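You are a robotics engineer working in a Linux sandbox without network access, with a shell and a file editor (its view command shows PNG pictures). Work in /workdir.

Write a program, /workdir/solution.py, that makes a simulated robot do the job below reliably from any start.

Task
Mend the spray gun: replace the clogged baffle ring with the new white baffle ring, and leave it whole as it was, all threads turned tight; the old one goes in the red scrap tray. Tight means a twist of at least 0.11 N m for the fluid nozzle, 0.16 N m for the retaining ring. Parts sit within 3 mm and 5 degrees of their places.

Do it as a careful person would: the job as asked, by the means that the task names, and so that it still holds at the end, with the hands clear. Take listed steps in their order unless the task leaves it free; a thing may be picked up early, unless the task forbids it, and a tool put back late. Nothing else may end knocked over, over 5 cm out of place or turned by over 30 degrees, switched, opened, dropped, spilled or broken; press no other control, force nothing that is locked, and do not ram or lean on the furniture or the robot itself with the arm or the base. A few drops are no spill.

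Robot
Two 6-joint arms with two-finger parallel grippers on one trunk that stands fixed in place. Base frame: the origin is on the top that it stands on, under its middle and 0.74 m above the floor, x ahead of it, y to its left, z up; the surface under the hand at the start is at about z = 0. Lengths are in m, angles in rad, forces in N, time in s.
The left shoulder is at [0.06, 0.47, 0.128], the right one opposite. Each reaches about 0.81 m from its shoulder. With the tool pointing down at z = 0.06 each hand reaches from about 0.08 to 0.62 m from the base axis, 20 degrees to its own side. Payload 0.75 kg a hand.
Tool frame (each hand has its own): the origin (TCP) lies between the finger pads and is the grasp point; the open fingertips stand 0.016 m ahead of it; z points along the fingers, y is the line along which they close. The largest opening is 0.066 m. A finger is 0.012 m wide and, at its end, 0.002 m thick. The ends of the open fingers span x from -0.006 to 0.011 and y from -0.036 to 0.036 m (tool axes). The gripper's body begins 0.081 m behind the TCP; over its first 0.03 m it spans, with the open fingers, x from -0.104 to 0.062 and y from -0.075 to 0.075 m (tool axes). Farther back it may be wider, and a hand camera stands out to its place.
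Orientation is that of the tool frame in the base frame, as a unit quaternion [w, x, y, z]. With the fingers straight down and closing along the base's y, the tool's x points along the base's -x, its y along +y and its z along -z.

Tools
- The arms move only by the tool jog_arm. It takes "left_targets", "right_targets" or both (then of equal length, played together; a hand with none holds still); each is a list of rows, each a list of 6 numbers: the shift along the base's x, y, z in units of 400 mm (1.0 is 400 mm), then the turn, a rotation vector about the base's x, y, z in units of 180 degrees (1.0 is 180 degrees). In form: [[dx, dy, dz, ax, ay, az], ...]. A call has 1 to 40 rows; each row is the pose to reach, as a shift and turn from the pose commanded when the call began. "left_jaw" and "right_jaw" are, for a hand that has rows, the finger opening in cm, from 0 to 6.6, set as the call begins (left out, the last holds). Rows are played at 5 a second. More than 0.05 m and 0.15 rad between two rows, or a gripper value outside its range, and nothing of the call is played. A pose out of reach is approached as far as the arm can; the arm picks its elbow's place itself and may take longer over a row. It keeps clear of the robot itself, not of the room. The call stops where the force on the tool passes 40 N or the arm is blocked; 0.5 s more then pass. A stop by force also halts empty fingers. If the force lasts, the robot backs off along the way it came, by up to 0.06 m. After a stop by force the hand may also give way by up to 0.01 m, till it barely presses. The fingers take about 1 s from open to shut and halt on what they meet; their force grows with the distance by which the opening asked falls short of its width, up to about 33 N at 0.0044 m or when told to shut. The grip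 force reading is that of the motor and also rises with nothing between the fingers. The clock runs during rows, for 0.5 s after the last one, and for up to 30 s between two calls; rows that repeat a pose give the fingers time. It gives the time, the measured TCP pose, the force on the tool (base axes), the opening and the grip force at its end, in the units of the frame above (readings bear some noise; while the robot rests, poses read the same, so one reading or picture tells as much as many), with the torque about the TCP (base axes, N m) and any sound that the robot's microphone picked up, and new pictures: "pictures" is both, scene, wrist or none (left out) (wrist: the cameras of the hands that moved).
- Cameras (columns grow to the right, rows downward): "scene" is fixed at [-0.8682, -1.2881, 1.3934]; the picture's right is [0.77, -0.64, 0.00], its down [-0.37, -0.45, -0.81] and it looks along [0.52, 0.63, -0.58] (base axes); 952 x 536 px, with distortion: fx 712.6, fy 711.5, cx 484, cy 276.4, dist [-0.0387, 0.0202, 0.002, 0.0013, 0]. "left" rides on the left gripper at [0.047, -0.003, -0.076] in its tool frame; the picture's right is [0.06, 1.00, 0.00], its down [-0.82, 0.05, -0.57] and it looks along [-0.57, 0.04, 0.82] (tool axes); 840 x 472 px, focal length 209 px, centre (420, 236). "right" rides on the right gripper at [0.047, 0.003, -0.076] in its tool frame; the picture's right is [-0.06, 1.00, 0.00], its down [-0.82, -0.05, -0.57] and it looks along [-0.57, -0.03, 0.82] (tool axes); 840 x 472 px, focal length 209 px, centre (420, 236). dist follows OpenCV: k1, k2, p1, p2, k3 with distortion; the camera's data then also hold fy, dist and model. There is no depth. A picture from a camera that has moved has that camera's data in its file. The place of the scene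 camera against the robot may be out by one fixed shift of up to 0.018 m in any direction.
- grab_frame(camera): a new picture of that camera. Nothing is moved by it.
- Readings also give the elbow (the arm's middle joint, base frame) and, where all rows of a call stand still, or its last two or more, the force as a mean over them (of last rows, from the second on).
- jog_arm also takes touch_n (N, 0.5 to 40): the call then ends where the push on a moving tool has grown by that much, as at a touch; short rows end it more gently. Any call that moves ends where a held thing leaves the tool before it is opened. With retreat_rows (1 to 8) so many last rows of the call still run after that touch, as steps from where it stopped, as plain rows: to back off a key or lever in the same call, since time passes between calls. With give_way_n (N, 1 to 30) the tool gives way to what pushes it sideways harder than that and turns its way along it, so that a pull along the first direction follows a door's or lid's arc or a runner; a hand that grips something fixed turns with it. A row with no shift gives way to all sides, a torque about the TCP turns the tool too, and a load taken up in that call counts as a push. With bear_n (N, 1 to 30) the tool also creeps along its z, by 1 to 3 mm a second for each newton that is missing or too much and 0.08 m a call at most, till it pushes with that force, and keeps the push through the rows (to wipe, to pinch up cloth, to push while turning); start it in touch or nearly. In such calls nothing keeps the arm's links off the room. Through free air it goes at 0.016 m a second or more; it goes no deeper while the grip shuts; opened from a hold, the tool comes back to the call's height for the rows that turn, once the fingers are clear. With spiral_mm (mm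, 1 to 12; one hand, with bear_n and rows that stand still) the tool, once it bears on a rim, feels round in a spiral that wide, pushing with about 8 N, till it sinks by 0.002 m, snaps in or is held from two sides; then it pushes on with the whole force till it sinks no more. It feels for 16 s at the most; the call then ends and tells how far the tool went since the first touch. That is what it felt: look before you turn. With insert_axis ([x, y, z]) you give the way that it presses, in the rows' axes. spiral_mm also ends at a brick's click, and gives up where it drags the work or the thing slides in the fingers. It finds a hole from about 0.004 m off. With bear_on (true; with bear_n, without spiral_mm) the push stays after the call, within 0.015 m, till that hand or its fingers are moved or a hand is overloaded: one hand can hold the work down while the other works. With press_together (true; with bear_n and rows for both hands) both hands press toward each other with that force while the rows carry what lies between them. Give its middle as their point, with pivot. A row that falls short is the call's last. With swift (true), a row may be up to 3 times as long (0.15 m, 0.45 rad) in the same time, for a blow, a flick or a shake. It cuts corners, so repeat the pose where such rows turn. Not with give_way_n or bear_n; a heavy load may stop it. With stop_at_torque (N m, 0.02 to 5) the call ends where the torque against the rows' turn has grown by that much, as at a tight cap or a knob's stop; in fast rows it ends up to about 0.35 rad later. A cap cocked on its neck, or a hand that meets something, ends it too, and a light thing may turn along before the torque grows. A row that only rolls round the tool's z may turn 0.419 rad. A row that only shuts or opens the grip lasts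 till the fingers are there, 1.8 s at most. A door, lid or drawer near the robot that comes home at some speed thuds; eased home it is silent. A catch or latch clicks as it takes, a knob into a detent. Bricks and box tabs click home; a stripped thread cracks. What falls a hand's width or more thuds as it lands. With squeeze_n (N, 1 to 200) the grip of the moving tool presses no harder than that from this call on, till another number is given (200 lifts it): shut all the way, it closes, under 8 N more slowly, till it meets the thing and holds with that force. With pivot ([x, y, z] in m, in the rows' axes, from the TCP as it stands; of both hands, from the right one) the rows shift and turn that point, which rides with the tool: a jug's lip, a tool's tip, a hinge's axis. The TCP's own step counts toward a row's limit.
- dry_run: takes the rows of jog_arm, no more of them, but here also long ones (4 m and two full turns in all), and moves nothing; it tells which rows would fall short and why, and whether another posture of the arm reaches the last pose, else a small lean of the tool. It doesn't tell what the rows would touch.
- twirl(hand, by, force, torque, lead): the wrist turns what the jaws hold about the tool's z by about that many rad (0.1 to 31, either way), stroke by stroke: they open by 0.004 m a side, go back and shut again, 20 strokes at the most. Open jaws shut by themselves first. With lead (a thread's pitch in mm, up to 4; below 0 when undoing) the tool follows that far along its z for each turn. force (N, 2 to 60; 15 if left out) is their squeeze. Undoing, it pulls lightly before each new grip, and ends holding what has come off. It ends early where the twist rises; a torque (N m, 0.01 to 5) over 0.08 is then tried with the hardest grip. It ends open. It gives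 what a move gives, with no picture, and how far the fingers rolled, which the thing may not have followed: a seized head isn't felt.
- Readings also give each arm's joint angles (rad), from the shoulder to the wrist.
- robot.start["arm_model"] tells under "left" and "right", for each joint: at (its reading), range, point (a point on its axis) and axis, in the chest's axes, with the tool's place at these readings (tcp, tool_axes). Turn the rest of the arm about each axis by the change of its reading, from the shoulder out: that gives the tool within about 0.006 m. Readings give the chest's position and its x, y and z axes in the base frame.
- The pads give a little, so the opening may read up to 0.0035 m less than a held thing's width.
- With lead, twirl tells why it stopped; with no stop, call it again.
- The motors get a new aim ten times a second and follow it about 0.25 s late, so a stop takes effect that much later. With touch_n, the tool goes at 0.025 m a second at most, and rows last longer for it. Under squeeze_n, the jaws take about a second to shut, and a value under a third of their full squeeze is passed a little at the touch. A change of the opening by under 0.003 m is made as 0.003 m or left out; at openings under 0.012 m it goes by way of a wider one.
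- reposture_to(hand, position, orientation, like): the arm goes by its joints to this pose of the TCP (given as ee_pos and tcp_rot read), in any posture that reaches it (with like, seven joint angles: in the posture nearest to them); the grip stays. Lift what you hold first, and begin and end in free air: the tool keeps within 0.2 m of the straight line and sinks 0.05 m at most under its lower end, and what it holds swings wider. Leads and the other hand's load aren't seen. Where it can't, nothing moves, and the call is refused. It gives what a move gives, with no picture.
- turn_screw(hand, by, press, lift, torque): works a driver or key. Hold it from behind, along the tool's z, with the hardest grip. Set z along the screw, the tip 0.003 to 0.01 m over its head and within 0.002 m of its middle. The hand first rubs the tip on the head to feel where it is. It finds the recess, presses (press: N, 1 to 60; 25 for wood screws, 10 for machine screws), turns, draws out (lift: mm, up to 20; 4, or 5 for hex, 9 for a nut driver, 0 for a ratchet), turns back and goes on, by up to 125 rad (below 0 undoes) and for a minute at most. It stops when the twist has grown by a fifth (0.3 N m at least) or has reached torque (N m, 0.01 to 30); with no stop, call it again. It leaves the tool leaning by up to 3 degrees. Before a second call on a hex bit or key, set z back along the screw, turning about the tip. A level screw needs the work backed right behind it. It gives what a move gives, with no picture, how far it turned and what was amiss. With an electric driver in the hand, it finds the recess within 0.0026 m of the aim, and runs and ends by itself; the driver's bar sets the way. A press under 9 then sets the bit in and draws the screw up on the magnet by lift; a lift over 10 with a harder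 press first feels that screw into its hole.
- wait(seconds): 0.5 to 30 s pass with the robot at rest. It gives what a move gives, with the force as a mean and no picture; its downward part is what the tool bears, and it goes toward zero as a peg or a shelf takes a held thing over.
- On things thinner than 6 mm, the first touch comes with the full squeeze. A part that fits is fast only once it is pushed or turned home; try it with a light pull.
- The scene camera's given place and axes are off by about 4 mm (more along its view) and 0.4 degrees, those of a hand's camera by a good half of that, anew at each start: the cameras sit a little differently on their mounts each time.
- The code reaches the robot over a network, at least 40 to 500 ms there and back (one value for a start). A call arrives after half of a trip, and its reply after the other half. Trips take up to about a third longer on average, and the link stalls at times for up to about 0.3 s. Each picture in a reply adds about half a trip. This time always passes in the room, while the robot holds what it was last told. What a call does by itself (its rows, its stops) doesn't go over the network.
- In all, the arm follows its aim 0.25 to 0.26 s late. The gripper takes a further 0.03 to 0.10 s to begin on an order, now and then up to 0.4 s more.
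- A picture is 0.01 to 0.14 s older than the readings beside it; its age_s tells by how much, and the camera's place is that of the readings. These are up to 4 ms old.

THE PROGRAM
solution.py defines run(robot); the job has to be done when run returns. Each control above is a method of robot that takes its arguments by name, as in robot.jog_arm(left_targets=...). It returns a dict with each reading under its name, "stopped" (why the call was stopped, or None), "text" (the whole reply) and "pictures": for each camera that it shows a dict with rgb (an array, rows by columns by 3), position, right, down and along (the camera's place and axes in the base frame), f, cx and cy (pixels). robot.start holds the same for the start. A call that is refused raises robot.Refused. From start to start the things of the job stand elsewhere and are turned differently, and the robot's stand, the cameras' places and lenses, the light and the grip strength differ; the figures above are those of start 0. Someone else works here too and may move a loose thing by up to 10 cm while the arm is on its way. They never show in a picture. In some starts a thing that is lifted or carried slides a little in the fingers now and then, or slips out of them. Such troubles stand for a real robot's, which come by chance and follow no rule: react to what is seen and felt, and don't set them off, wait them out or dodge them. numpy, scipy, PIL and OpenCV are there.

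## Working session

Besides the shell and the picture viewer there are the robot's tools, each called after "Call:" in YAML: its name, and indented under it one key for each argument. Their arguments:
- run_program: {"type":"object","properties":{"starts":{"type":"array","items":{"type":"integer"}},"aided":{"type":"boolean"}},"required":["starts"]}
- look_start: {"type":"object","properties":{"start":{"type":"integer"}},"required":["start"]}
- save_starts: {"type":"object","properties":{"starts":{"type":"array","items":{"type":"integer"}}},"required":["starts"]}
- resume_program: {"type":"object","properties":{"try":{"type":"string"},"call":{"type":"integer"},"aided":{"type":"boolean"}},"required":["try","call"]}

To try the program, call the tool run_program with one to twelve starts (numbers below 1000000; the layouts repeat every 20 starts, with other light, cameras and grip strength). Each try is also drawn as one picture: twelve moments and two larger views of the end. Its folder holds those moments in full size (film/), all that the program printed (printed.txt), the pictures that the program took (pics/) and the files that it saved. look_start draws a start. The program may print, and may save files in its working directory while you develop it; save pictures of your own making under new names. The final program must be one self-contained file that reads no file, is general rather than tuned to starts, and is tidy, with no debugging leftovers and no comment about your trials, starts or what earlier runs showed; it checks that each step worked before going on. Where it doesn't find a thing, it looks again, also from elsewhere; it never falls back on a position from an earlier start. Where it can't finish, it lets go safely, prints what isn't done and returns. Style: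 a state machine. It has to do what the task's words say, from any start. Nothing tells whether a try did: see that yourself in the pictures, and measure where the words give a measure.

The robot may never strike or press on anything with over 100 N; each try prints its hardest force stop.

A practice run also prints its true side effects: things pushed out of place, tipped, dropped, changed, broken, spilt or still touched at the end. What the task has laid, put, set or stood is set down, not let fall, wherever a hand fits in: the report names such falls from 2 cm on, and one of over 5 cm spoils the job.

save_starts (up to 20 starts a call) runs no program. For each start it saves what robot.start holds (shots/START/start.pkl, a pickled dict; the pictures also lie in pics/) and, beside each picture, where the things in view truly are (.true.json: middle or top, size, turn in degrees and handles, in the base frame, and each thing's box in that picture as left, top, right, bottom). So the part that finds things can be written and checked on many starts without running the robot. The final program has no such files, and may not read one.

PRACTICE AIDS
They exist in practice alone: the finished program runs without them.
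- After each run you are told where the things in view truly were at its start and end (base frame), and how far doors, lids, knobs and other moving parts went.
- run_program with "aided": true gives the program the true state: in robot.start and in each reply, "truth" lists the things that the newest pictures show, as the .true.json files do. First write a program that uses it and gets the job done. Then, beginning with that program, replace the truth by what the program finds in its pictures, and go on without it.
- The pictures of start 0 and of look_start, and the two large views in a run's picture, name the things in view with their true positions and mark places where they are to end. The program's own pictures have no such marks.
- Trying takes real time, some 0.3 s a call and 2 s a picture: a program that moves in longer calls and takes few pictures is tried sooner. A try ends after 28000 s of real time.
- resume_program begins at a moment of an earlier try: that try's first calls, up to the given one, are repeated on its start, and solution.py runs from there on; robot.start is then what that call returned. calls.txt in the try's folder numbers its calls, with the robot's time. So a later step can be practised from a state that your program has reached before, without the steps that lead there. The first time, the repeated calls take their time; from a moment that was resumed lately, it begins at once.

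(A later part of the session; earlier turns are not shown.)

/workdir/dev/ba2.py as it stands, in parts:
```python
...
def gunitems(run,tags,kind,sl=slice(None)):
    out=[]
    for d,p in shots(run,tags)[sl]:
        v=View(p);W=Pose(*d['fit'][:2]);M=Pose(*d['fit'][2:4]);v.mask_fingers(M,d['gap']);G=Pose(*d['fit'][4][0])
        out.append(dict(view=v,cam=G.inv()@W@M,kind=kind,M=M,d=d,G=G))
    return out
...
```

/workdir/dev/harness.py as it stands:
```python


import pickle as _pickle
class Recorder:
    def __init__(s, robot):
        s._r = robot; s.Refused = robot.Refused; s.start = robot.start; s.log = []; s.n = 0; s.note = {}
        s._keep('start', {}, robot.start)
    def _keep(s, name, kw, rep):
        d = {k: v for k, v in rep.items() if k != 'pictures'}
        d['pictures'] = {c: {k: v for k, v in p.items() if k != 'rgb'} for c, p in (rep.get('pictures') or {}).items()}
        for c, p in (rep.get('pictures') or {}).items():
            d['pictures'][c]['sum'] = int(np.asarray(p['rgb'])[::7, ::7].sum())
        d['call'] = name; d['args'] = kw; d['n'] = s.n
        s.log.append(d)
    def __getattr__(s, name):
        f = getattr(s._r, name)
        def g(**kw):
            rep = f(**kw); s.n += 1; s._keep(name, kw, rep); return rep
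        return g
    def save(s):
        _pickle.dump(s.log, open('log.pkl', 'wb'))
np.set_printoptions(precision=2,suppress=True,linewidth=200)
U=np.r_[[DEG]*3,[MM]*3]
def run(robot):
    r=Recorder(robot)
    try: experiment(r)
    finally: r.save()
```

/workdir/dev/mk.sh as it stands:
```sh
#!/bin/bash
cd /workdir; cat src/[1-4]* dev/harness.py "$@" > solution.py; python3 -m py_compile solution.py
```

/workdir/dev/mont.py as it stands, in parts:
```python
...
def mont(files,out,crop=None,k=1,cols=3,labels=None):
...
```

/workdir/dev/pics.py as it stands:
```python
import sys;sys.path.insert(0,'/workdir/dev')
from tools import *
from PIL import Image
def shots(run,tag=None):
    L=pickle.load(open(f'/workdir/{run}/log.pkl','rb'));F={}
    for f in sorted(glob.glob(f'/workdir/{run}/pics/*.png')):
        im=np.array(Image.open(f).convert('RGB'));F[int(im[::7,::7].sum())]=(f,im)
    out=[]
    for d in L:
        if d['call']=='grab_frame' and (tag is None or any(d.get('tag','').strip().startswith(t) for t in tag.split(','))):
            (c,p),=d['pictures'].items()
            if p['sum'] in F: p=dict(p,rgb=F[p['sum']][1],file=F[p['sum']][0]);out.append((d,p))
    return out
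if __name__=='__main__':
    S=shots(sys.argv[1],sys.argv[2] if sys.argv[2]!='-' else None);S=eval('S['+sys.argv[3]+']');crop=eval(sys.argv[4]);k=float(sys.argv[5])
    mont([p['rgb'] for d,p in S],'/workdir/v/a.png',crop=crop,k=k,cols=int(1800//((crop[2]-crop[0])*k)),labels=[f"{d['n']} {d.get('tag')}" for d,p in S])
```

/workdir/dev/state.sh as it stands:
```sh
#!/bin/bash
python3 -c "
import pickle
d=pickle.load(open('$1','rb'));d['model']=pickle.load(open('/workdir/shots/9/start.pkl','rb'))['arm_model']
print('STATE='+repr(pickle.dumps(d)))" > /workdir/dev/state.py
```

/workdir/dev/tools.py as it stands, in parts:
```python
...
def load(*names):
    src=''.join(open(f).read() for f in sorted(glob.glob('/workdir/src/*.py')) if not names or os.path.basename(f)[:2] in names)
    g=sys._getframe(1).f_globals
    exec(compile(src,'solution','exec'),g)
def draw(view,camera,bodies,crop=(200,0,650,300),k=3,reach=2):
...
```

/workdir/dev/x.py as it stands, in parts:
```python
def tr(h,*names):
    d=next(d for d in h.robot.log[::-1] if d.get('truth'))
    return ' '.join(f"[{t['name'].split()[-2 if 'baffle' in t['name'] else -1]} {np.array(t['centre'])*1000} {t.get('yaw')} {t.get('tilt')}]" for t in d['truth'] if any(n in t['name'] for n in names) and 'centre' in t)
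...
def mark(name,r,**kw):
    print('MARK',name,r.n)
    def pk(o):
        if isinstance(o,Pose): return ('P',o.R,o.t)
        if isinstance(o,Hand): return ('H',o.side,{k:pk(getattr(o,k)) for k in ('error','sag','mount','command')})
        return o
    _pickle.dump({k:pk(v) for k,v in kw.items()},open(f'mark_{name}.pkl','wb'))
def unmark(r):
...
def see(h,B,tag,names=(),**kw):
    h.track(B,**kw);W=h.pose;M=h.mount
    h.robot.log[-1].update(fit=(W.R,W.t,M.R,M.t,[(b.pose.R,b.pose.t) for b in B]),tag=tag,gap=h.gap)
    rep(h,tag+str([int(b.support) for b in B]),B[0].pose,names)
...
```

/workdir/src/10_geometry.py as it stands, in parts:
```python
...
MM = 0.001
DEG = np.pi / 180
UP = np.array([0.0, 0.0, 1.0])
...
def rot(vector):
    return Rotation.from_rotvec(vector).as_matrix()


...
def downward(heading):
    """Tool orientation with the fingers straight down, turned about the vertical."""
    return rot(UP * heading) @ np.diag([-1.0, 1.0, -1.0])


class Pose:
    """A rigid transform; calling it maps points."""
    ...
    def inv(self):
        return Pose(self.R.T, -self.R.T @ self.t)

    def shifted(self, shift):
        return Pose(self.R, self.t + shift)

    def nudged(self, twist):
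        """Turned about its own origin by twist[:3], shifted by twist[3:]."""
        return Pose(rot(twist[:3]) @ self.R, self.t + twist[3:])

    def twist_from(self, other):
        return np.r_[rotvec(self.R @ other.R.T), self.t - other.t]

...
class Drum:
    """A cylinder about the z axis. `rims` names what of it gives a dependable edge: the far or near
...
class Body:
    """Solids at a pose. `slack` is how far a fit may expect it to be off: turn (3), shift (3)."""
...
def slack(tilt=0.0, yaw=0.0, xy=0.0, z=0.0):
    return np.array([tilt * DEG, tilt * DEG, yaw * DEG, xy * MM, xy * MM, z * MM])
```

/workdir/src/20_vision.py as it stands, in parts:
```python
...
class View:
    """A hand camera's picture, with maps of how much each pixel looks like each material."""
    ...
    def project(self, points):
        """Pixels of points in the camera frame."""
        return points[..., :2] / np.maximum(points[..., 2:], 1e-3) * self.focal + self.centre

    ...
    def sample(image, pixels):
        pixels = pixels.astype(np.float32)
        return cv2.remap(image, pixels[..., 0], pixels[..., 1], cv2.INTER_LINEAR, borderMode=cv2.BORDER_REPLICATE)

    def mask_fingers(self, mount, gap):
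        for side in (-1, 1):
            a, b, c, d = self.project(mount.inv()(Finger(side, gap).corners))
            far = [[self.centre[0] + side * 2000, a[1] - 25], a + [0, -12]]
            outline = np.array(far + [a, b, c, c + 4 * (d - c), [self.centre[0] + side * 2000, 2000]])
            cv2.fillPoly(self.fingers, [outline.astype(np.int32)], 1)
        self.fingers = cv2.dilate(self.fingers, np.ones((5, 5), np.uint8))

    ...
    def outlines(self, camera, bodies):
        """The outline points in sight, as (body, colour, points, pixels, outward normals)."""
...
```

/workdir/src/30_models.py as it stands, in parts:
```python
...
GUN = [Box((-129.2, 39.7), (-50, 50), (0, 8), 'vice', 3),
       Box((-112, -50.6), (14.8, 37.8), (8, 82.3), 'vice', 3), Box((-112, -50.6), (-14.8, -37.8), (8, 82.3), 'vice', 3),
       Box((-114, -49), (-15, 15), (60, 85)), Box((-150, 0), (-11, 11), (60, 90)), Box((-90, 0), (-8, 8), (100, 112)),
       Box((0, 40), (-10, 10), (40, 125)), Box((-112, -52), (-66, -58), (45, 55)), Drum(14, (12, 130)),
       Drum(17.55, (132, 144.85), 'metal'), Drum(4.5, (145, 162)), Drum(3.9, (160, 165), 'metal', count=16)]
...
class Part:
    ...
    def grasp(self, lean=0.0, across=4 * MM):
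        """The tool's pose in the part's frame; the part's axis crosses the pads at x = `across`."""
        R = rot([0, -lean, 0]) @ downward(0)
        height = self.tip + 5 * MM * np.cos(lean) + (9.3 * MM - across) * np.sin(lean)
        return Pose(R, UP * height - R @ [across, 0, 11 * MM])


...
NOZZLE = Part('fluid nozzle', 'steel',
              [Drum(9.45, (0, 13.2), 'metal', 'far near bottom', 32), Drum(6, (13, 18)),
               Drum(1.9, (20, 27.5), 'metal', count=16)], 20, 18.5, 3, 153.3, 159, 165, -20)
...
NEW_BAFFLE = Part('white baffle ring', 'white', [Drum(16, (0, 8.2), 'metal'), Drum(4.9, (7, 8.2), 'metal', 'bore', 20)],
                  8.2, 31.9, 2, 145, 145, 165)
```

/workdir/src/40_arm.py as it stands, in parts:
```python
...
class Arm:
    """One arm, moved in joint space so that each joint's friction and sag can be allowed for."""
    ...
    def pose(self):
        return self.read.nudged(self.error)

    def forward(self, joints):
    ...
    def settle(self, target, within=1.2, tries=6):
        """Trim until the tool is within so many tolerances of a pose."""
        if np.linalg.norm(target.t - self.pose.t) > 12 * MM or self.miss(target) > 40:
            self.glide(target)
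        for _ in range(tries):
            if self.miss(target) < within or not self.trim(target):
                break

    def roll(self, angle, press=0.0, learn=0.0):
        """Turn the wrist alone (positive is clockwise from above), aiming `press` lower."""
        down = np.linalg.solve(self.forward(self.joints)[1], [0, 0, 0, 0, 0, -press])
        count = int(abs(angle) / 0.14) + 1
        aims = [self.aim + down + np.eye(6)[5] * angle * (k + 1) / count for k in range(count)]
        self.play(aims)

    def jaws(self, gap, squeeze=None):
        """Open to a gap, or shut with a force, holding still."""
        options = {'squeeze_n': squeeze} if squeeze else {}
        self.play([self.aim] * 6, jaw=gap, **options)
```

View /workdir/v/a.png

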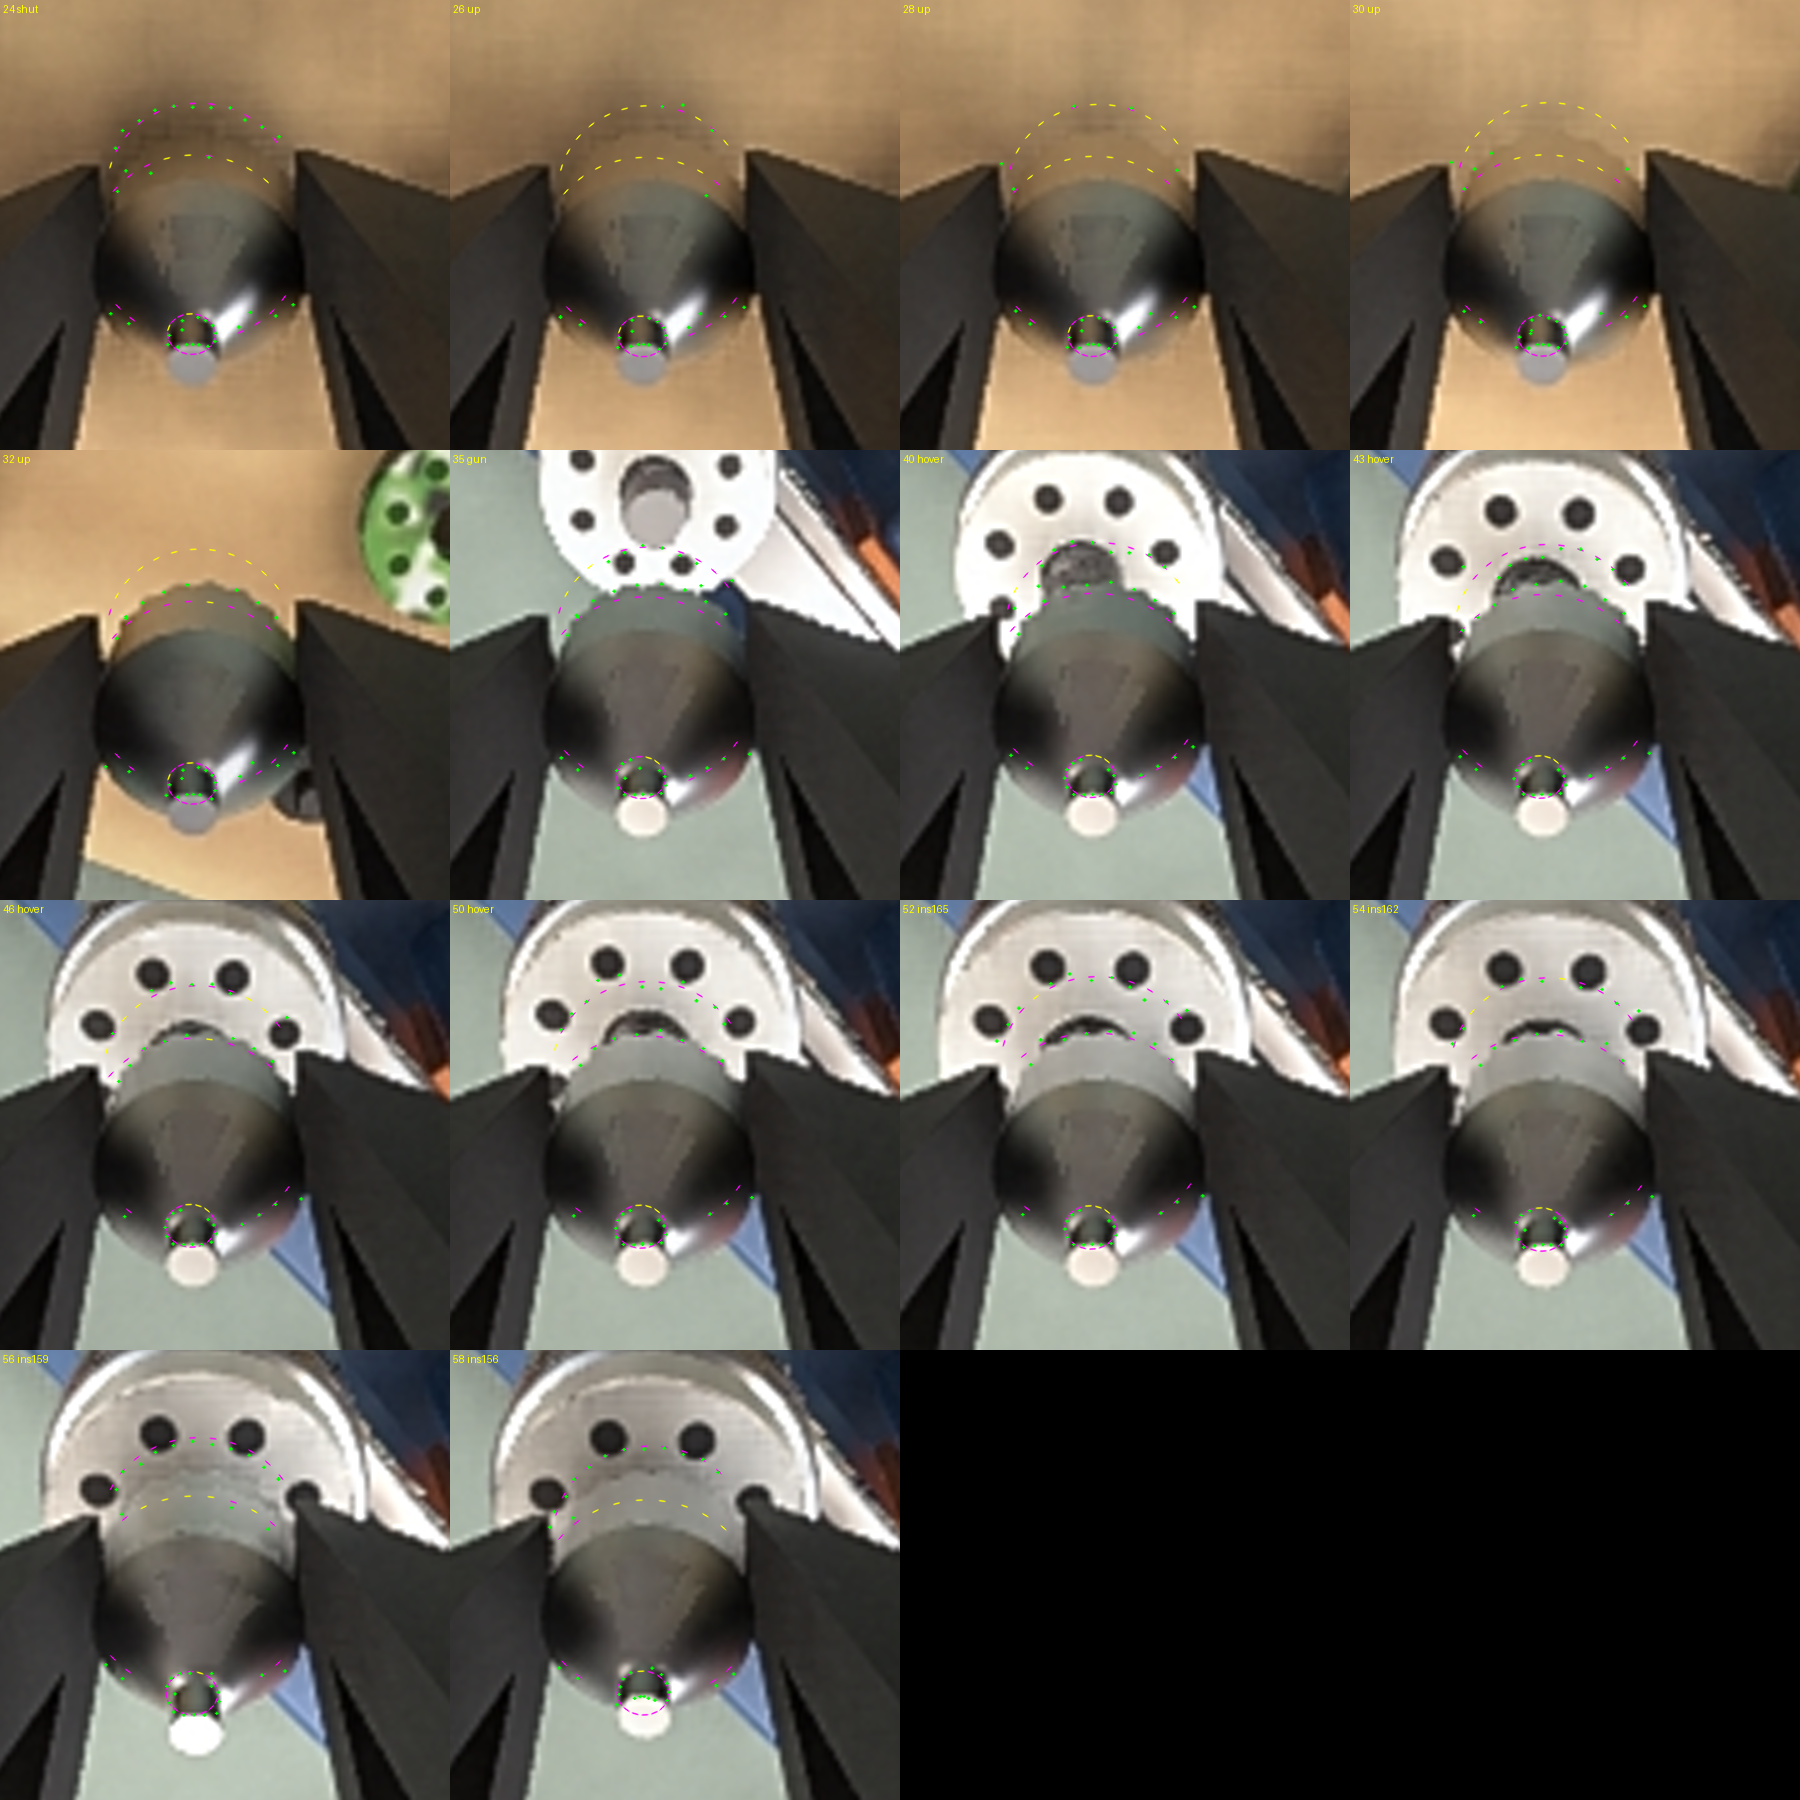

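```bash
cd /workdir; cat > dev/t4.py <<'E'
import sys;sys.path.insert(0,'/workdir/dev')
from pics import *
load('10','20','30')
from scipy.ndimage import maximum_filter
def land(v,camera,bodies,reach,mode):
    steps=np.arange(-reach,reach+.1,1.);shifts=np.stack(np.meshgrid(steps,steps),-1).reshape(-1,2);score=0;count=0
    for _,c,_,px,n in v.outlines(camera,bodies):
        g=lambda d:np.linalg.norm(v.sample(v.image,shifts[:,None]+px+d)-v.sample(v.image,shifts[:,None]+px-d),axis=2)
        a,b=g(n),g(n[:,::-1]*[-1,1])
        s=a/(a+20) if mode==0 else (a-b)/(a+b+20) if mode==1 else (a-b)/(a+b+10)
        score=score+s.sum(1);count+=len(px)
    S=(score/count).reshape(len(steps),-1);pk=np.sort(S[S==maximum_filter(S,5)])[::-1]
    return shifts[np.argmax(S)],pk[:2]
T=[]
for run,tags,sl in [('019','shut,up,gun,hover,ins',slice(0,14,2)),('016','lift',slice(0,8,4)),('017','board,down0',slice(0,3,2))]:
    for d,p in shots(f'runs/{run}_start9',tags)[sl]:
        v=View(p);M=Pose(*d['fit'][2:4]);v.mask_fingers(M,d['gap']);T.append((v,M,NOZZLE.grasp(0,.001).inv(),'held'))
for d,p in shots('runs/017_start9','onboard')+shots('runs/019_start9','over,near,at'):
    v=View(p);W=Pose(*d['fit'][:2]);M=Pose(*d['fit'][2:4]);v.mask_fingers(M,d['gap']);B=Pose(*d['fit'][4][0]);T.append((v,W@M,B@Pose(t=[-.031,-.025,.008]),'board'))
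ims=[];lab=[]
for v,cam,P,k in T:
    b=Body(NOZZLE.solids,P)
    if sum(len(o[3]) for o in v.outlines(cam,[b]))<25: continue
    R=[land(v,cam,[b],14,m) for m in (0,1,2)];print(k,*[f'{s} {pk}' for s,pk in R])
    c=v.project(cam.inv()(P(UP*.014))).astype(int);v.centre=v.centre+R[1][0]
    if c.min()>40: ims.append(draw(v,cam,[b],crop=(c[0]-40,c[1]-40,c[0]+40,c[1]+40),k=4))
mont(ims,'v/a.png',cols=6,k=.95)
E
python3 dev/t4.py
```

```text
held [  6. -10.] [0.54 0.51] [-1. -1.] [0.26 0.21] [-1. -1.] [0.31 0.24]
held [-1. -1.] [0.56 0.49] [-1. -1.] [0.29 0.17] [-1. -1.] [0.35 0.2 ]
held [-1.  0.] [0.65 0.49] [-1.  0.] [0.37 0.17] [-1. -1.] [0.42 0.2 ]
held [-1.  0.] [0.67 0.58] [-1.  0.] [0.39 0.19] [-1.  0.] [0.43 0.2 ]
held [-1. -1.] [0.74 0.6 ] [-1. -1.] [0.42 0.24] [-1. -1.] [0.46 0.28]
held [ 0. -1.] [0.73 0.61] [-1.  0.] [0.4 0.2] [0. 0.] [0.44 0.23]
held [-3. -5.] [0.59 0.55] [-7. -9.] [0.17 0.17] [-7. -9.] [0.21 0.18]
held [  4. -13.] [0.62 0.6 ] [ 1. -1.] [0.27 0.2 ] [ 1. -1.] [0.31 0.23]
held [  6. -13.] [0.65 0.57] [0. 0.] [0.23 0.21] [0. 0.] [0.28 0.24]
held [ 0. -1.] [0.74 0.49] [ 0. -1.] [0.49 0.13] [ 0. -1.] [0.54 0.15]
held [ 0. -2.] [0.55 0.5 ] [ 1. -1.] [0.29 0.17] [ 1. -1.] [0.31 0.22]
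board [-1. -1.] [0.67 0.54] [-1. -1.] [0.47 0.21] [-1. -1.] [0.53 0.26]
board [-1.  0.] [0.75 0.62] [-1.  0.] [0.52 0.2 ] [-1.  0.] [0.57 0.24]
board [-1.  2.] [0.66 0.54] [-1.  2.] [0.49 0.27] [-1.  2.] [0.56 0.33]
board [-1.  1.] [0.56 0.49] [-1.  2.] [0.33 0.19] [-1.  2.] [0.4  0.24]
board [-1. -1.] [0.68 0.52] [-1. -1.] [0.46 0.23] [-1. -1.] [0.52 0.3 ]
board [-2. -2.] [0.57 0.45] [-2. -1.] [0.38 0.18] [-2. -1.] [0.45 0.25]
board [0. 0.] [0.59 0.52] [0. 0.] [0.41 0.22] [0. 0.] [0.48 0.27]
board [1. 3.] [0.46 0.38] [1. 3.] [0.3  0.16] [1. 3.] [0.39 0.22]
board [-2. -2.] [0.53 0.43] [-2. -2.] [0.39 0.17] [-2. -2.] [0.47 0.22]
board [-2. -2.] [0.58 0.46] [-2. -2.] [0.41 0.17] [-2. -2.] [0.48 0.22]
board [ 1. -1.] [0.62 0.51] [ 1. -1.] [0.35 0.23] [ 1. -1.] [0.4  0.28]
board [0. 0.] [0.55 0.53] [0. 0.] [0.31 0.24] [0. 0.] [0.38 0.29]
board [-2.  0.] [0.56 0.5 ] [-2.  0.] [0.35 0.21] [-2.  0.] [0.42 0.29]
board [-3. -1.] [0.53 0.5 ] [-3. -1.] [0.3  0.21] [-3. -1.] [0.37 0.27]
board [-4. -5.] [0.51 0.51] [-5.  1.] [0.27 0.24] [-5.  1.] [0.33 0.3 ]
```

View /workdir/v/a.png

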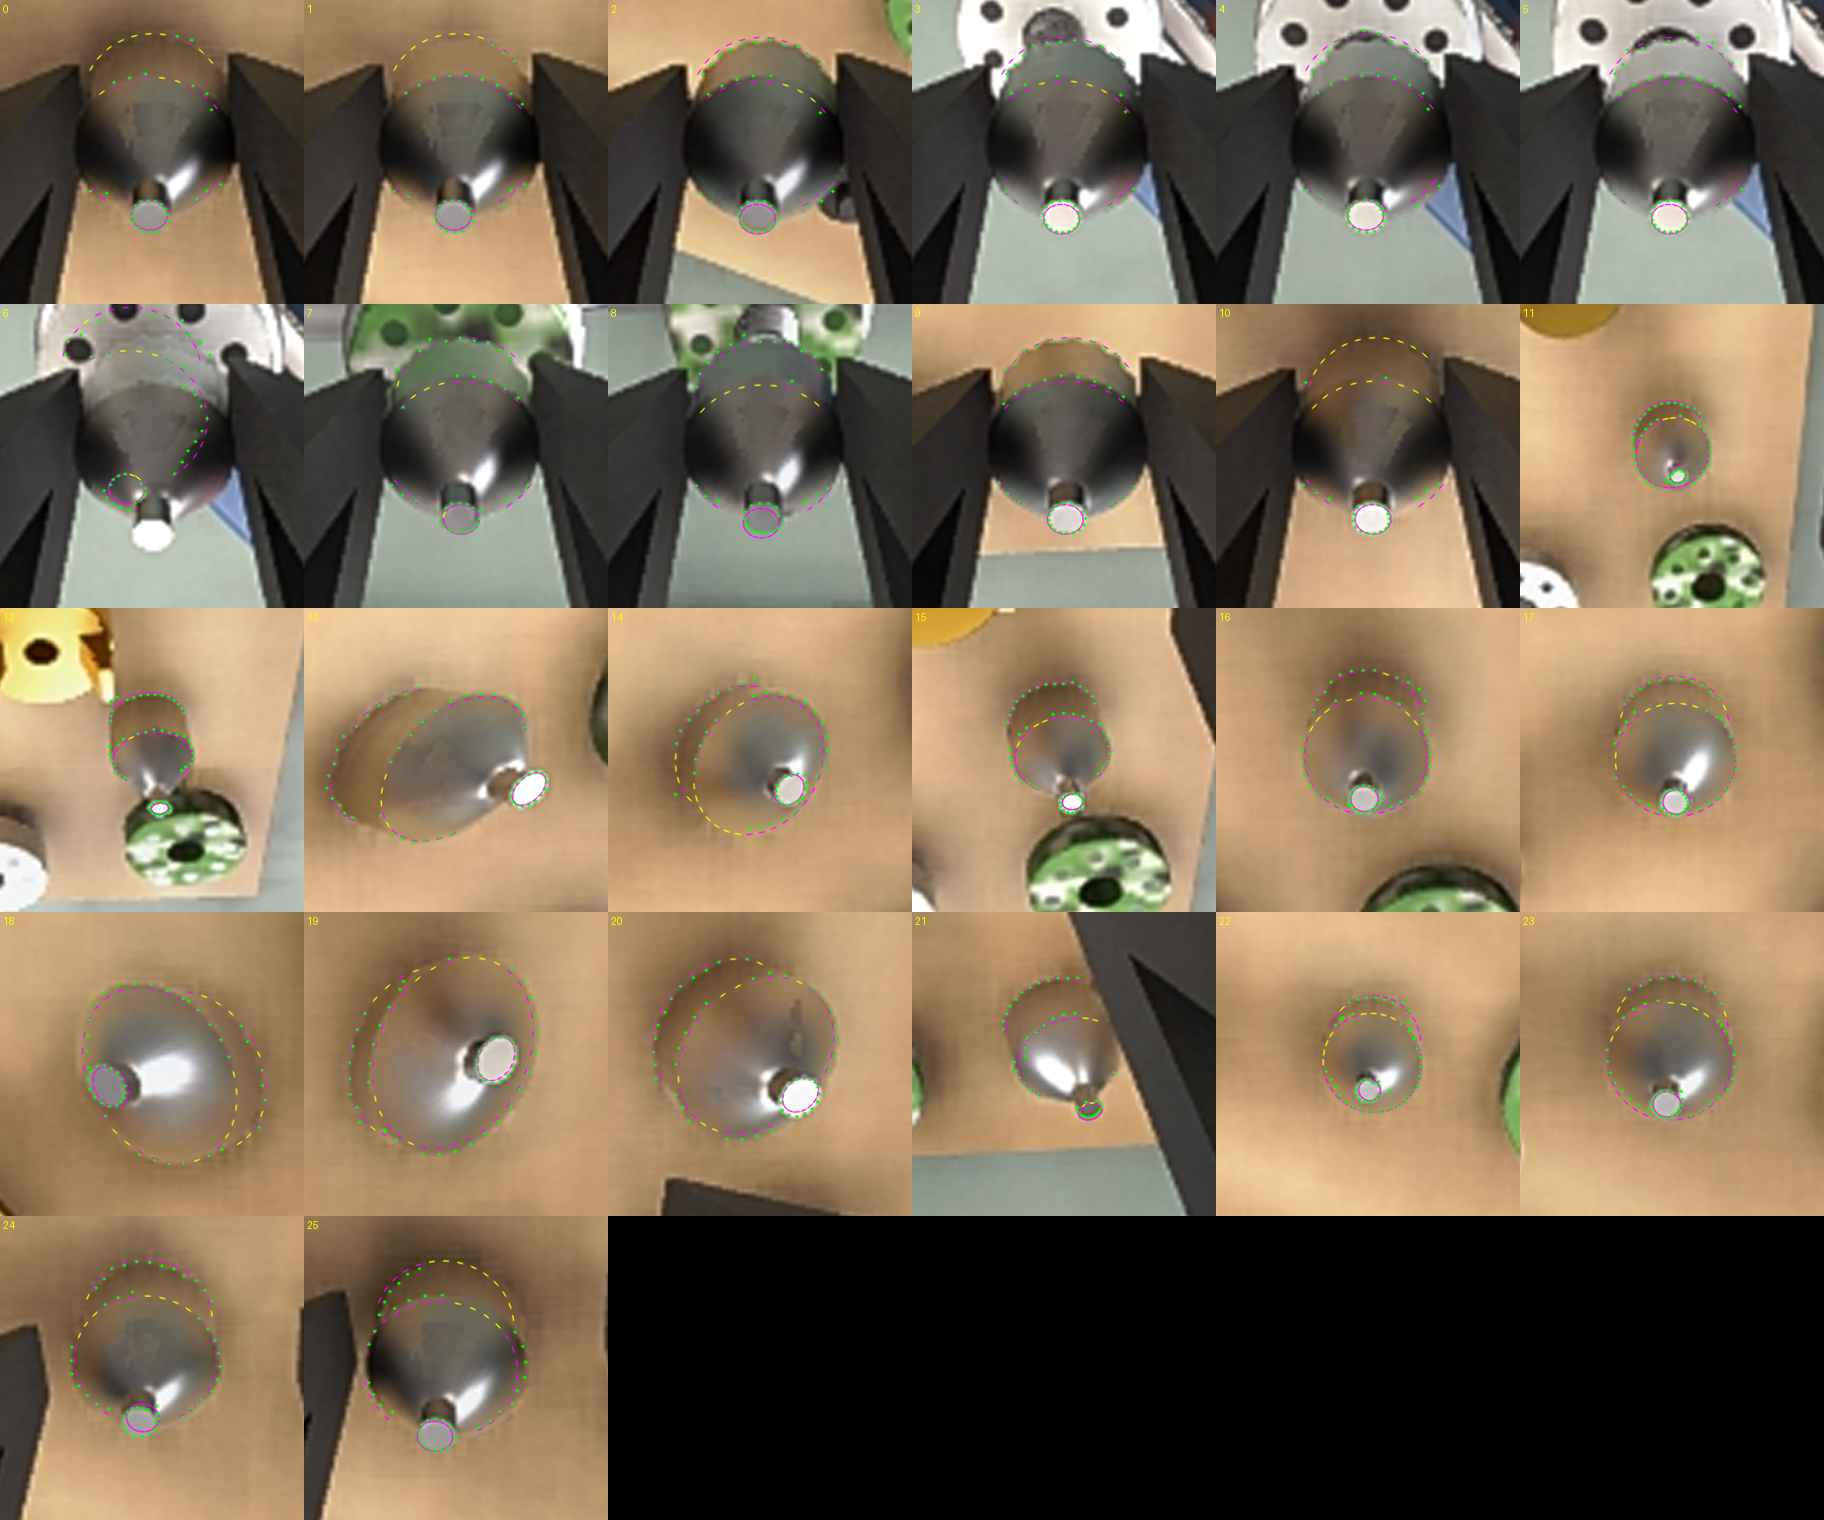

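```bash
cd /workdir; cat > dev/e15.py <<'E'
def experiment(r):
    s=unmark(r);h=s['h'];G=s['G'];P=s['P'];gun=Body(GUN+[Drum(9.5,(155,172)),Drum(5,(170,186))],G)
    baf=Body(NEW_BAFFLE.solids,G.shifted(UP*.145),slack(0,0,.3,.3));B=[gun,baf];N=['nozzle']
    at=lambda z:Pose(downward(h.pose.yaw),G([0,0,z*MM]))
    for i in range(5):
        h.roll(-2.6-h.joints[5]);see(h,B,'q');h.settle(at(176.5-1.1*i));see(h,B,'start',N);h.settle(at(176.5-1.1*i))
        h.jaws(0,30);out=[]
        for k in range(13):
            h.roll(.4,.002 if k==0 else 0);out.append(f'{(h.aim[5]-h.joints[5])*1000:.0f}/{h.torque[2]*100:.0f}')
            if i>=2 and k%3==0: r.grab_frame(camera='right');out.append(tr(h,'nozzle').split(']')[1].split()[0]);
        print(' '.join(out),r.log[-1].get('sound'));see(h,B,'end',N+['vice','white']);h.jaws(.032)
        if i==2: mark('noz3',r,h=h,L=s['L'],G=G,P=P,eb=s['eb'])
    print(r.log[-1]['text'])
E
dev/state.sh runs/019_start9/mark_nozon.pkl; dev/mk.sh dev/x.py dev/state.py dev/e15.py; tail -1 runs/019_start9/calls.txt
```

```text
576 864.7 s grab_frame
```

Call:
resume_program:
  try: "019_start9"
  call: 576
  aided: true

```text
start 9: the program crashed; ended at 998 s after 99 calls; force stops 0; side effects: none; picture: runs/020_start9/film.png
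truly, at the start (base frame, m): spray gun vice middle [0.196, 0.033, 0.083], turned -83.0 degrees; white baffle ring middle [0.27, -0.223, 0.019], turned -99.0 degrees; brass air cap middle [0.21, -0.021, 0.173], turned -83.0 degrees; fluid nozzle middle [0.21, -0.021, 0.167], turned -83.0 degrees; retaining ring middle [0.21, -0.021, 0.149], turned -83.0 degrees; red scrap tray inside top [0.232, 0.271, 0.004], turned -106.0 degrees; spray gun leaflet middle [0.496, -0.059, 0.133], turned -97.0 degrees; gun parts board middle [0.238, -0.293, 0.011], turned -99.0 degrees; red scrap tray middle [0.232, 0.271, 0.014], turned -106.0 degrees
truly, at the end (base frame, m): spray gun vice middle [0.199, 0.032, 0.083], turned -81.0 degrees; white baffle ring middle [0.215, -0.021, 0.149], turned -56.0 degrees; brass air cap middle [0.236, -0.309, 0.027], turned -6.0 degrees; fluid nozzle middle [0.215, -0.021, 0.167], turned -8.0 degrees; retaining ring middle [0.229, -0.361, 0.02], turned 42.0 degrees; clogged baffle ring middle [0.216, -0.215, 0.013], turned 0.0 degrees; red scrap tray inside top [0.232, 0.271, 0.004], turned -106.0 degrees; spray gun leaflet middle [0.496, -0.059, 0.133], turned -97.0 degrees; red scrap tray middle [0.232, 0.271, 0.014], turned -106.0 degrees; gun parts board middle [0.239, -0.293, 0.011], turned -99.0 degrees
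q[68, 14] 3  gap 31.7 F [-3. -7. -2.] 
start[75, 8] 5  gap 31.7 F [-1. -1. -2.] [nozzle [210. -21. 172.] 15.0 0]
8/4 5/5 2/4 11/5 4/1 3/4 7/4 4/3 9/3 9/3 11/0 7/6 3/3 None
end[57, 3] 26  gap 18.4 F [ -4. -11.  -1.] [vice [196.  33.  83.] -83.0 0] [baffle [210. -22. 150.] -59.0 0] [nozzle [210. -21. 171.] 81.0 0]
q[79, 16] 29  gap 32.4 F [2. 7. 4.] 
start[71, 22] 34  gap 32.4 F [1. 3. 0.] [nozzle [210. -21. 171.] 81.0 0]
11/2 10/7 12/7 12/4 11/6 7/2 4/4 6/3 8/4 5/3 4/6 2/1 11/7 None
end[60, 8] 49  gap 18.2 F [-2. -5. -0.] [vice [198.  32.  83.] -82.0 0] [baffle [212. -22. 150.] -58.0 0] [nozzle [212. -21. 170.] 147.0 0]
q[74, 16] 52  gap 32.2 F [-0. -1.  0.] 
start[65, 18] 55  gap 32.2 F [2. 4. 0.] [nozzle [212. -21. 170.] 147.0 0]
8/6 124.0 10/6 10/7 12/8 56.0 7/9 7/5 10/-1 -13.0 6/1 1/8 9/4 -81.0 7/2 2/2 13/-5 -150.0 None
end[56, 5] 76  gap 18.2 F [-0.  1. -1.] [vice [198.  33.  83.] -82.0 0] [baffle [213. -21. 150.] -57.0 0] [nozzle [213. -21. 168.] -150.0 0]
MARK noz3 77
q[66, 13] 79  gap 32.2 F [2. 6. 2.] 
start[64, 17] 83  gap 32.2 F [ 2. 12.  4.] [nozzle [213. -21. 168.] -150.0 0]
Traceback (most recent call last):
  File "solution.py", line 689, in run
    try: experiment(r)
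         ~~~~~~~~~~^^^
  File "solution.py", line 767, in experiment
    h.roll(.4,.002 if k==0 else 0);out.append(f'{(h.aim[5]-h.joints[5])*1000:.0f}/{h.torque[2]*100:.0f}')
    ~~~~~~^^^^^^^^^^^^^^^^^^^^^^^^
  File "solution.py", line 610, in roll
    self.play(aims)
    ~~~~~~~~~^^^^^^
  File "solution.py", line 555, in play
    raise Trouble(f'the {self.side} arm was stopped: {reply["stopped"]}')
<run_path>.Trouble: the right arm was stopped: stopped in row 3 (right hand): the held thing left the tool; the commanded pose is now the measured one
```

```bash
cd /workdir; python3 - <<'E'
import pickle,numpy as np
L=pickle.load(open('runs/020_start9/log.pkl','rb'))
for d in L[-17:]:
    if d['call']=='jog_arm': print(d['n'],d['time'],d['right_joint angles'][6],d['right_ee_pos'],d['right_finger_gap'],d['right_grasp_force'],d['right_wrist_torque'],d['right_wrist_force'],d['stopped'])
    else: print([(t['name'],t['centre'],t['yaw']) for t in d.get('truth',[]) if 'nozzle' in t['name'] or 'vice' in t['name']])
print(L[-1]['text'])
E
python3 dev/pics.py runs/020_start9 - 0:30 330,120,510,280 2
```

```text
[('spray gun vice', [0.198, 0.033, 0.083], -82.0), ('fluid nozzle', [0.213, -0.021, 0.168], -150.0)]
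84 984.3 -2.592 [0.2155, -0.0204, 0.1805] 0.0182 31.2 [0.29, -0.04, 0.01] [-1.9, -3.1, -0.4] None
85 985.4 -2.201 [0.2159, -0.0211, 0.1805] 0.0182 30.9 [0.29, 0.16, 0.06] [1.3, 2.5, 4.5] None
[('spray gun vice', [0.198, 0.033, 0.083], -82.0), ('fluid nozzle', [0.213, -0.021, 0.168], -172.0)]
87 986.7 -1.803 [0.2163, -0.0222, 0.1805] 0.0184 31.2 [0.01, -0.06, 0.05] [1.9, 5.5, 8.3] None
88 987.8 -1.407 [0.216, -0.0233, 0.1805] 0.0184 30.8 [0.18, -0.15, 0.06] [-2.1, -7.1, 0.6] None
89 989.1 -1.002 [0.2153, -0.0242, 0.1802] 0.0184 31.1 [0.06, 0.13, 0.07] [-1.0, -4.1, 5.5] None
[('spray gun vice', [0.199, 0.033, 0.083], -82.0), ('fluid nozzle', [0.213, -0.021, 0.168], 119.0)]
91 990.3 -0.604 [0.2149, -0.0247, 0.1801] 0.0182 30.2 [-0.05, 0.06, 0.07] [-1.2, -8.5, 3.8] None
92 991.5 -0.201 [0.2145, -0.0245, 0.1801] 0.0182 31.5 [0.06, 0.08, 0.05] [-2.8, -9.1, 1.2] None
93 992.6 0.199 [0.2134, -0.0242, 0.18] 0.0182 30.8 [-0.34, 0.18, 0.0] [-0.6, -0.9, 4.8] None
[('spray gun vice', [0.199, 0.033, 0.083], -81.0), ('fluid nozzle', [0.215, -0.021, 0.168], 49.0)]
95 993.9 0.6 [0.2125, -0.0236, 0.1801] 0.0182 31.0 [-0.13, 0.35, 0.03] [-5.4, -15.3, -0.5] None
96 995.0 1.0 [0.2123, -0.0226, 0.1799] 0.0182 31.6 [-0.17, 0.35, 0.09] [-3.2, -6.0, 0.7] None
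97 996.2 1.398 [0.2108, -0.0212, 0.1798] 0.018 30.8 [-0.24, 0.06, 0.08] [-4.0, -10.7, -0.6] None
[('spray gun vice', [0.199, 0.033, 0.083], -81.0), ('fluid nozzle', [0.215, -0.021, 0.167], -8.0)]
99 998.0 1.803 [0.2035, -0.0162, 0.1803] 0.0 22.7 [0.32, -0.01, -0.02] [-0.6, -4.1, -2.9] stopped in row 3 (right hand): the held thing left the tool; the commanded pose is now the measured one
time: 998.0
left_ee_pos: [0.2498, 0.4199, 0.2972]
left_tcp_rot: [-0.005, 0.002, 1.0, 0.002]
left_wrist_force: [-0.6, -1.1, 0.9]
left_wrist_torque: [-0.01, -0.01, 0.02]
left_finger_gap: 0.0661
left_grasp_force: 0.1
left_joint angles: [0.258, -0.499, 0.0, 1.81, 0.0, 1.841, 0.253]
left_elbow: [-0.0281, 0.493, 0.4199]
right_ee_pos: [0.2035, -0.0162, 0.1803]
right_tcp_rot: [-0.011, 0.271, 0.963, -0.004]
right_wrist_force: [-0.6, -4.1, -2.9]
right_wrist_torque: [0.32, -0.01, -0.02]
right_finger_gap: 0.0
right_grasp_force: 22.7
right_joint angles: [1.255, 0.424, 0.0, 1.136, 0.023, 1.59, 1.803]
right_elbow: [0.1151, -0.3009, 0.3769]
right joints allow a turn about the tool's z of: [1.222, -4.712]
chest position: [-0.0, -0.0, 0.1281]
chest axes: [[1.0, 0.0, 0.0], [0.0, 1.0, 0.0], [0.0, 0.0, 1.0]]
stopped in row 3 (right hand): the held thing left the tool; the commanded pose is now the measured one
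```

View /workdir/v/a.png

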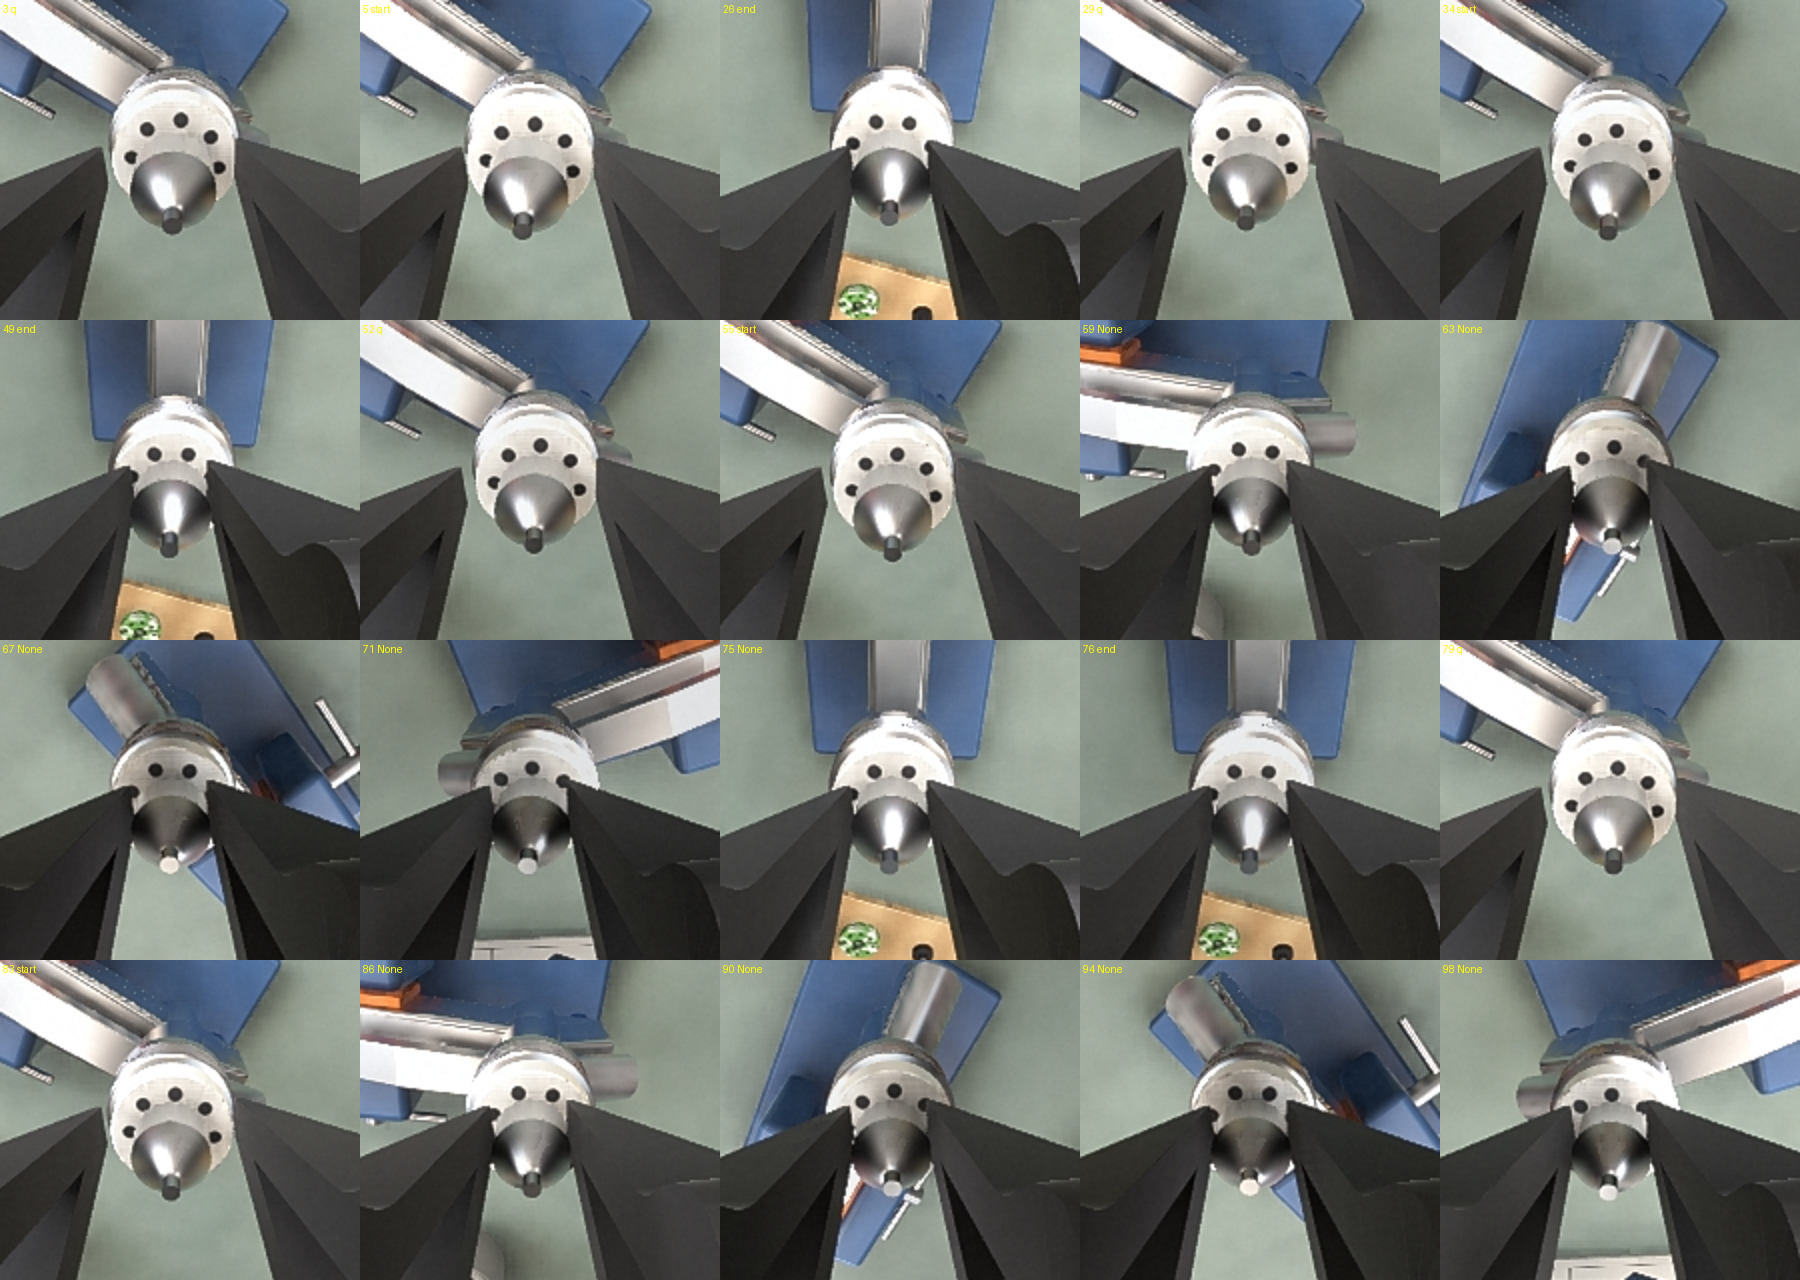

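```bash
cd /workdir; cat > dev/he.py <<'E'
from ba2 import *
load('40')
from scipy.optimize import least_squares
P,C=pickle.load(open('dev/ba3.pkl','rb'))
I=gunitems('runs/017_start9','bare','bare')+gunitems('runs/017_start9','post','post')+gunitems('runs/015_start9','noz','noz')+gunitems('runs/014_start9','cap','cap',slice(0,24,2))
class R: start=pickle.load(open('shots/9/start.pkl','rb'))
A=Arm(R,'right')
def joints(it,run):
    L=pickle.load(open(f'runs/{run}_start9/log.pkl','rb'));d=[x for x in L if x['n']<it['d']['n'] and 'right_joint angles' in x][-1];return np.array(d['right_joint angles'])[A.JOINTS]
for name,run,sl in [('bare200','017',slice(0,8)),('bare175','017',slice(8,16)),('post200','017',slice(16,24)),('post175','017',slice(24,32)),('noz','015',slice(32,40)),('noz2','015',slice(40,48)),('cap','014',slice(48,60))]:
    cams=[it['G']@Pose(*c) for it,c in zip(I[sl],C[sl])];reads=[A.forward(joints(it,run))[0] for it in I[sl]];M=I[0]['M']
    def f(x):
        D=Pose(rot(np.r_[x[6:8],0]),np.r_[x[8:10],0])
        return np.concatenate([(c@M.inv()@D.inv()).twist_from(w.nudged(x[:6]))/np.r_[[.15*DEG]*3,[.3*MM]*3] for c,w in zip(cams,reads)])
    s=least_squares(f,np.zeros(10));x=s.x
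    print(name,'finger frame in roll frame: turn',x[6:8]/DEG,'shift',x[8:10]/MM,'rms',np.sqrt((s.fun.reshape(-1,6)**2).mean(0)),'err',x[:3]/DEG,x[3:6]/MM)
print(M.t/MM)
E
python3 dev/he.py
```

```text
bare200 finger frame in roll frame: turn [-0.22  1.01] shift [-4.29 -0.42] rms [0.55 0.65 0.56 2.07 0.89 1.78] err [-0.42 -1.16  2.01] [-0.16  1.58 -7.96]
bare175 finger frame in roll frame: turn [-0.26  0.84] shift [-3.25 -0.28] rms [1.31 0.81 0.49 1.06 0.9  1.65] err [-0.43 -1.06  2.07] [-0.03  1.69 -7.88]
post200 finger frame in roll frame: turn [-0.24  1.05] shift [-4.38 -0.28] rms [0.66 0.88 0.8  1.29 1.11 2.29] err [-0.35 -1.12  2.07] [-0.07  1.58 -8.06]
post175 finger frame in roll frame: turn [-0.23  0.94] shift [-3.24 -0.23] rms [0.57 0.84 0.47 1.82 0.65 1.92] err [-0.42 -1.13  2.06] [ 0.03  1.58 -7.98]
noz finger frame in roll frame: turn [-0.22  0.95] shift [-4.3  -0.32] rms [1.06 0.99 0.47 1.46 0.92 2.43] err [-0.46 -1.07  2.  ] [ 0.29  1.84 -8.01]
noz2 finger frame in roll frame: turn [-0.25  0.86] shift [-3.28 -0.15] rms [1.13 0.66 0.43 0.92 0.77 2.12] err [-0.45 -1.1   2.1 ] [ 0.35  1.86 -7.82]
cap finger frame in roll frame: turn [-0.21  0.84] shift [-3.53 -0.19] rms [2.46 0.95 0.43 1.65 4.14 3.04] err [-0.56 -1.02  2.09] [ 0.2   2.39 -7.81]
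[ 48.68   5.18 -78.5 ]
```

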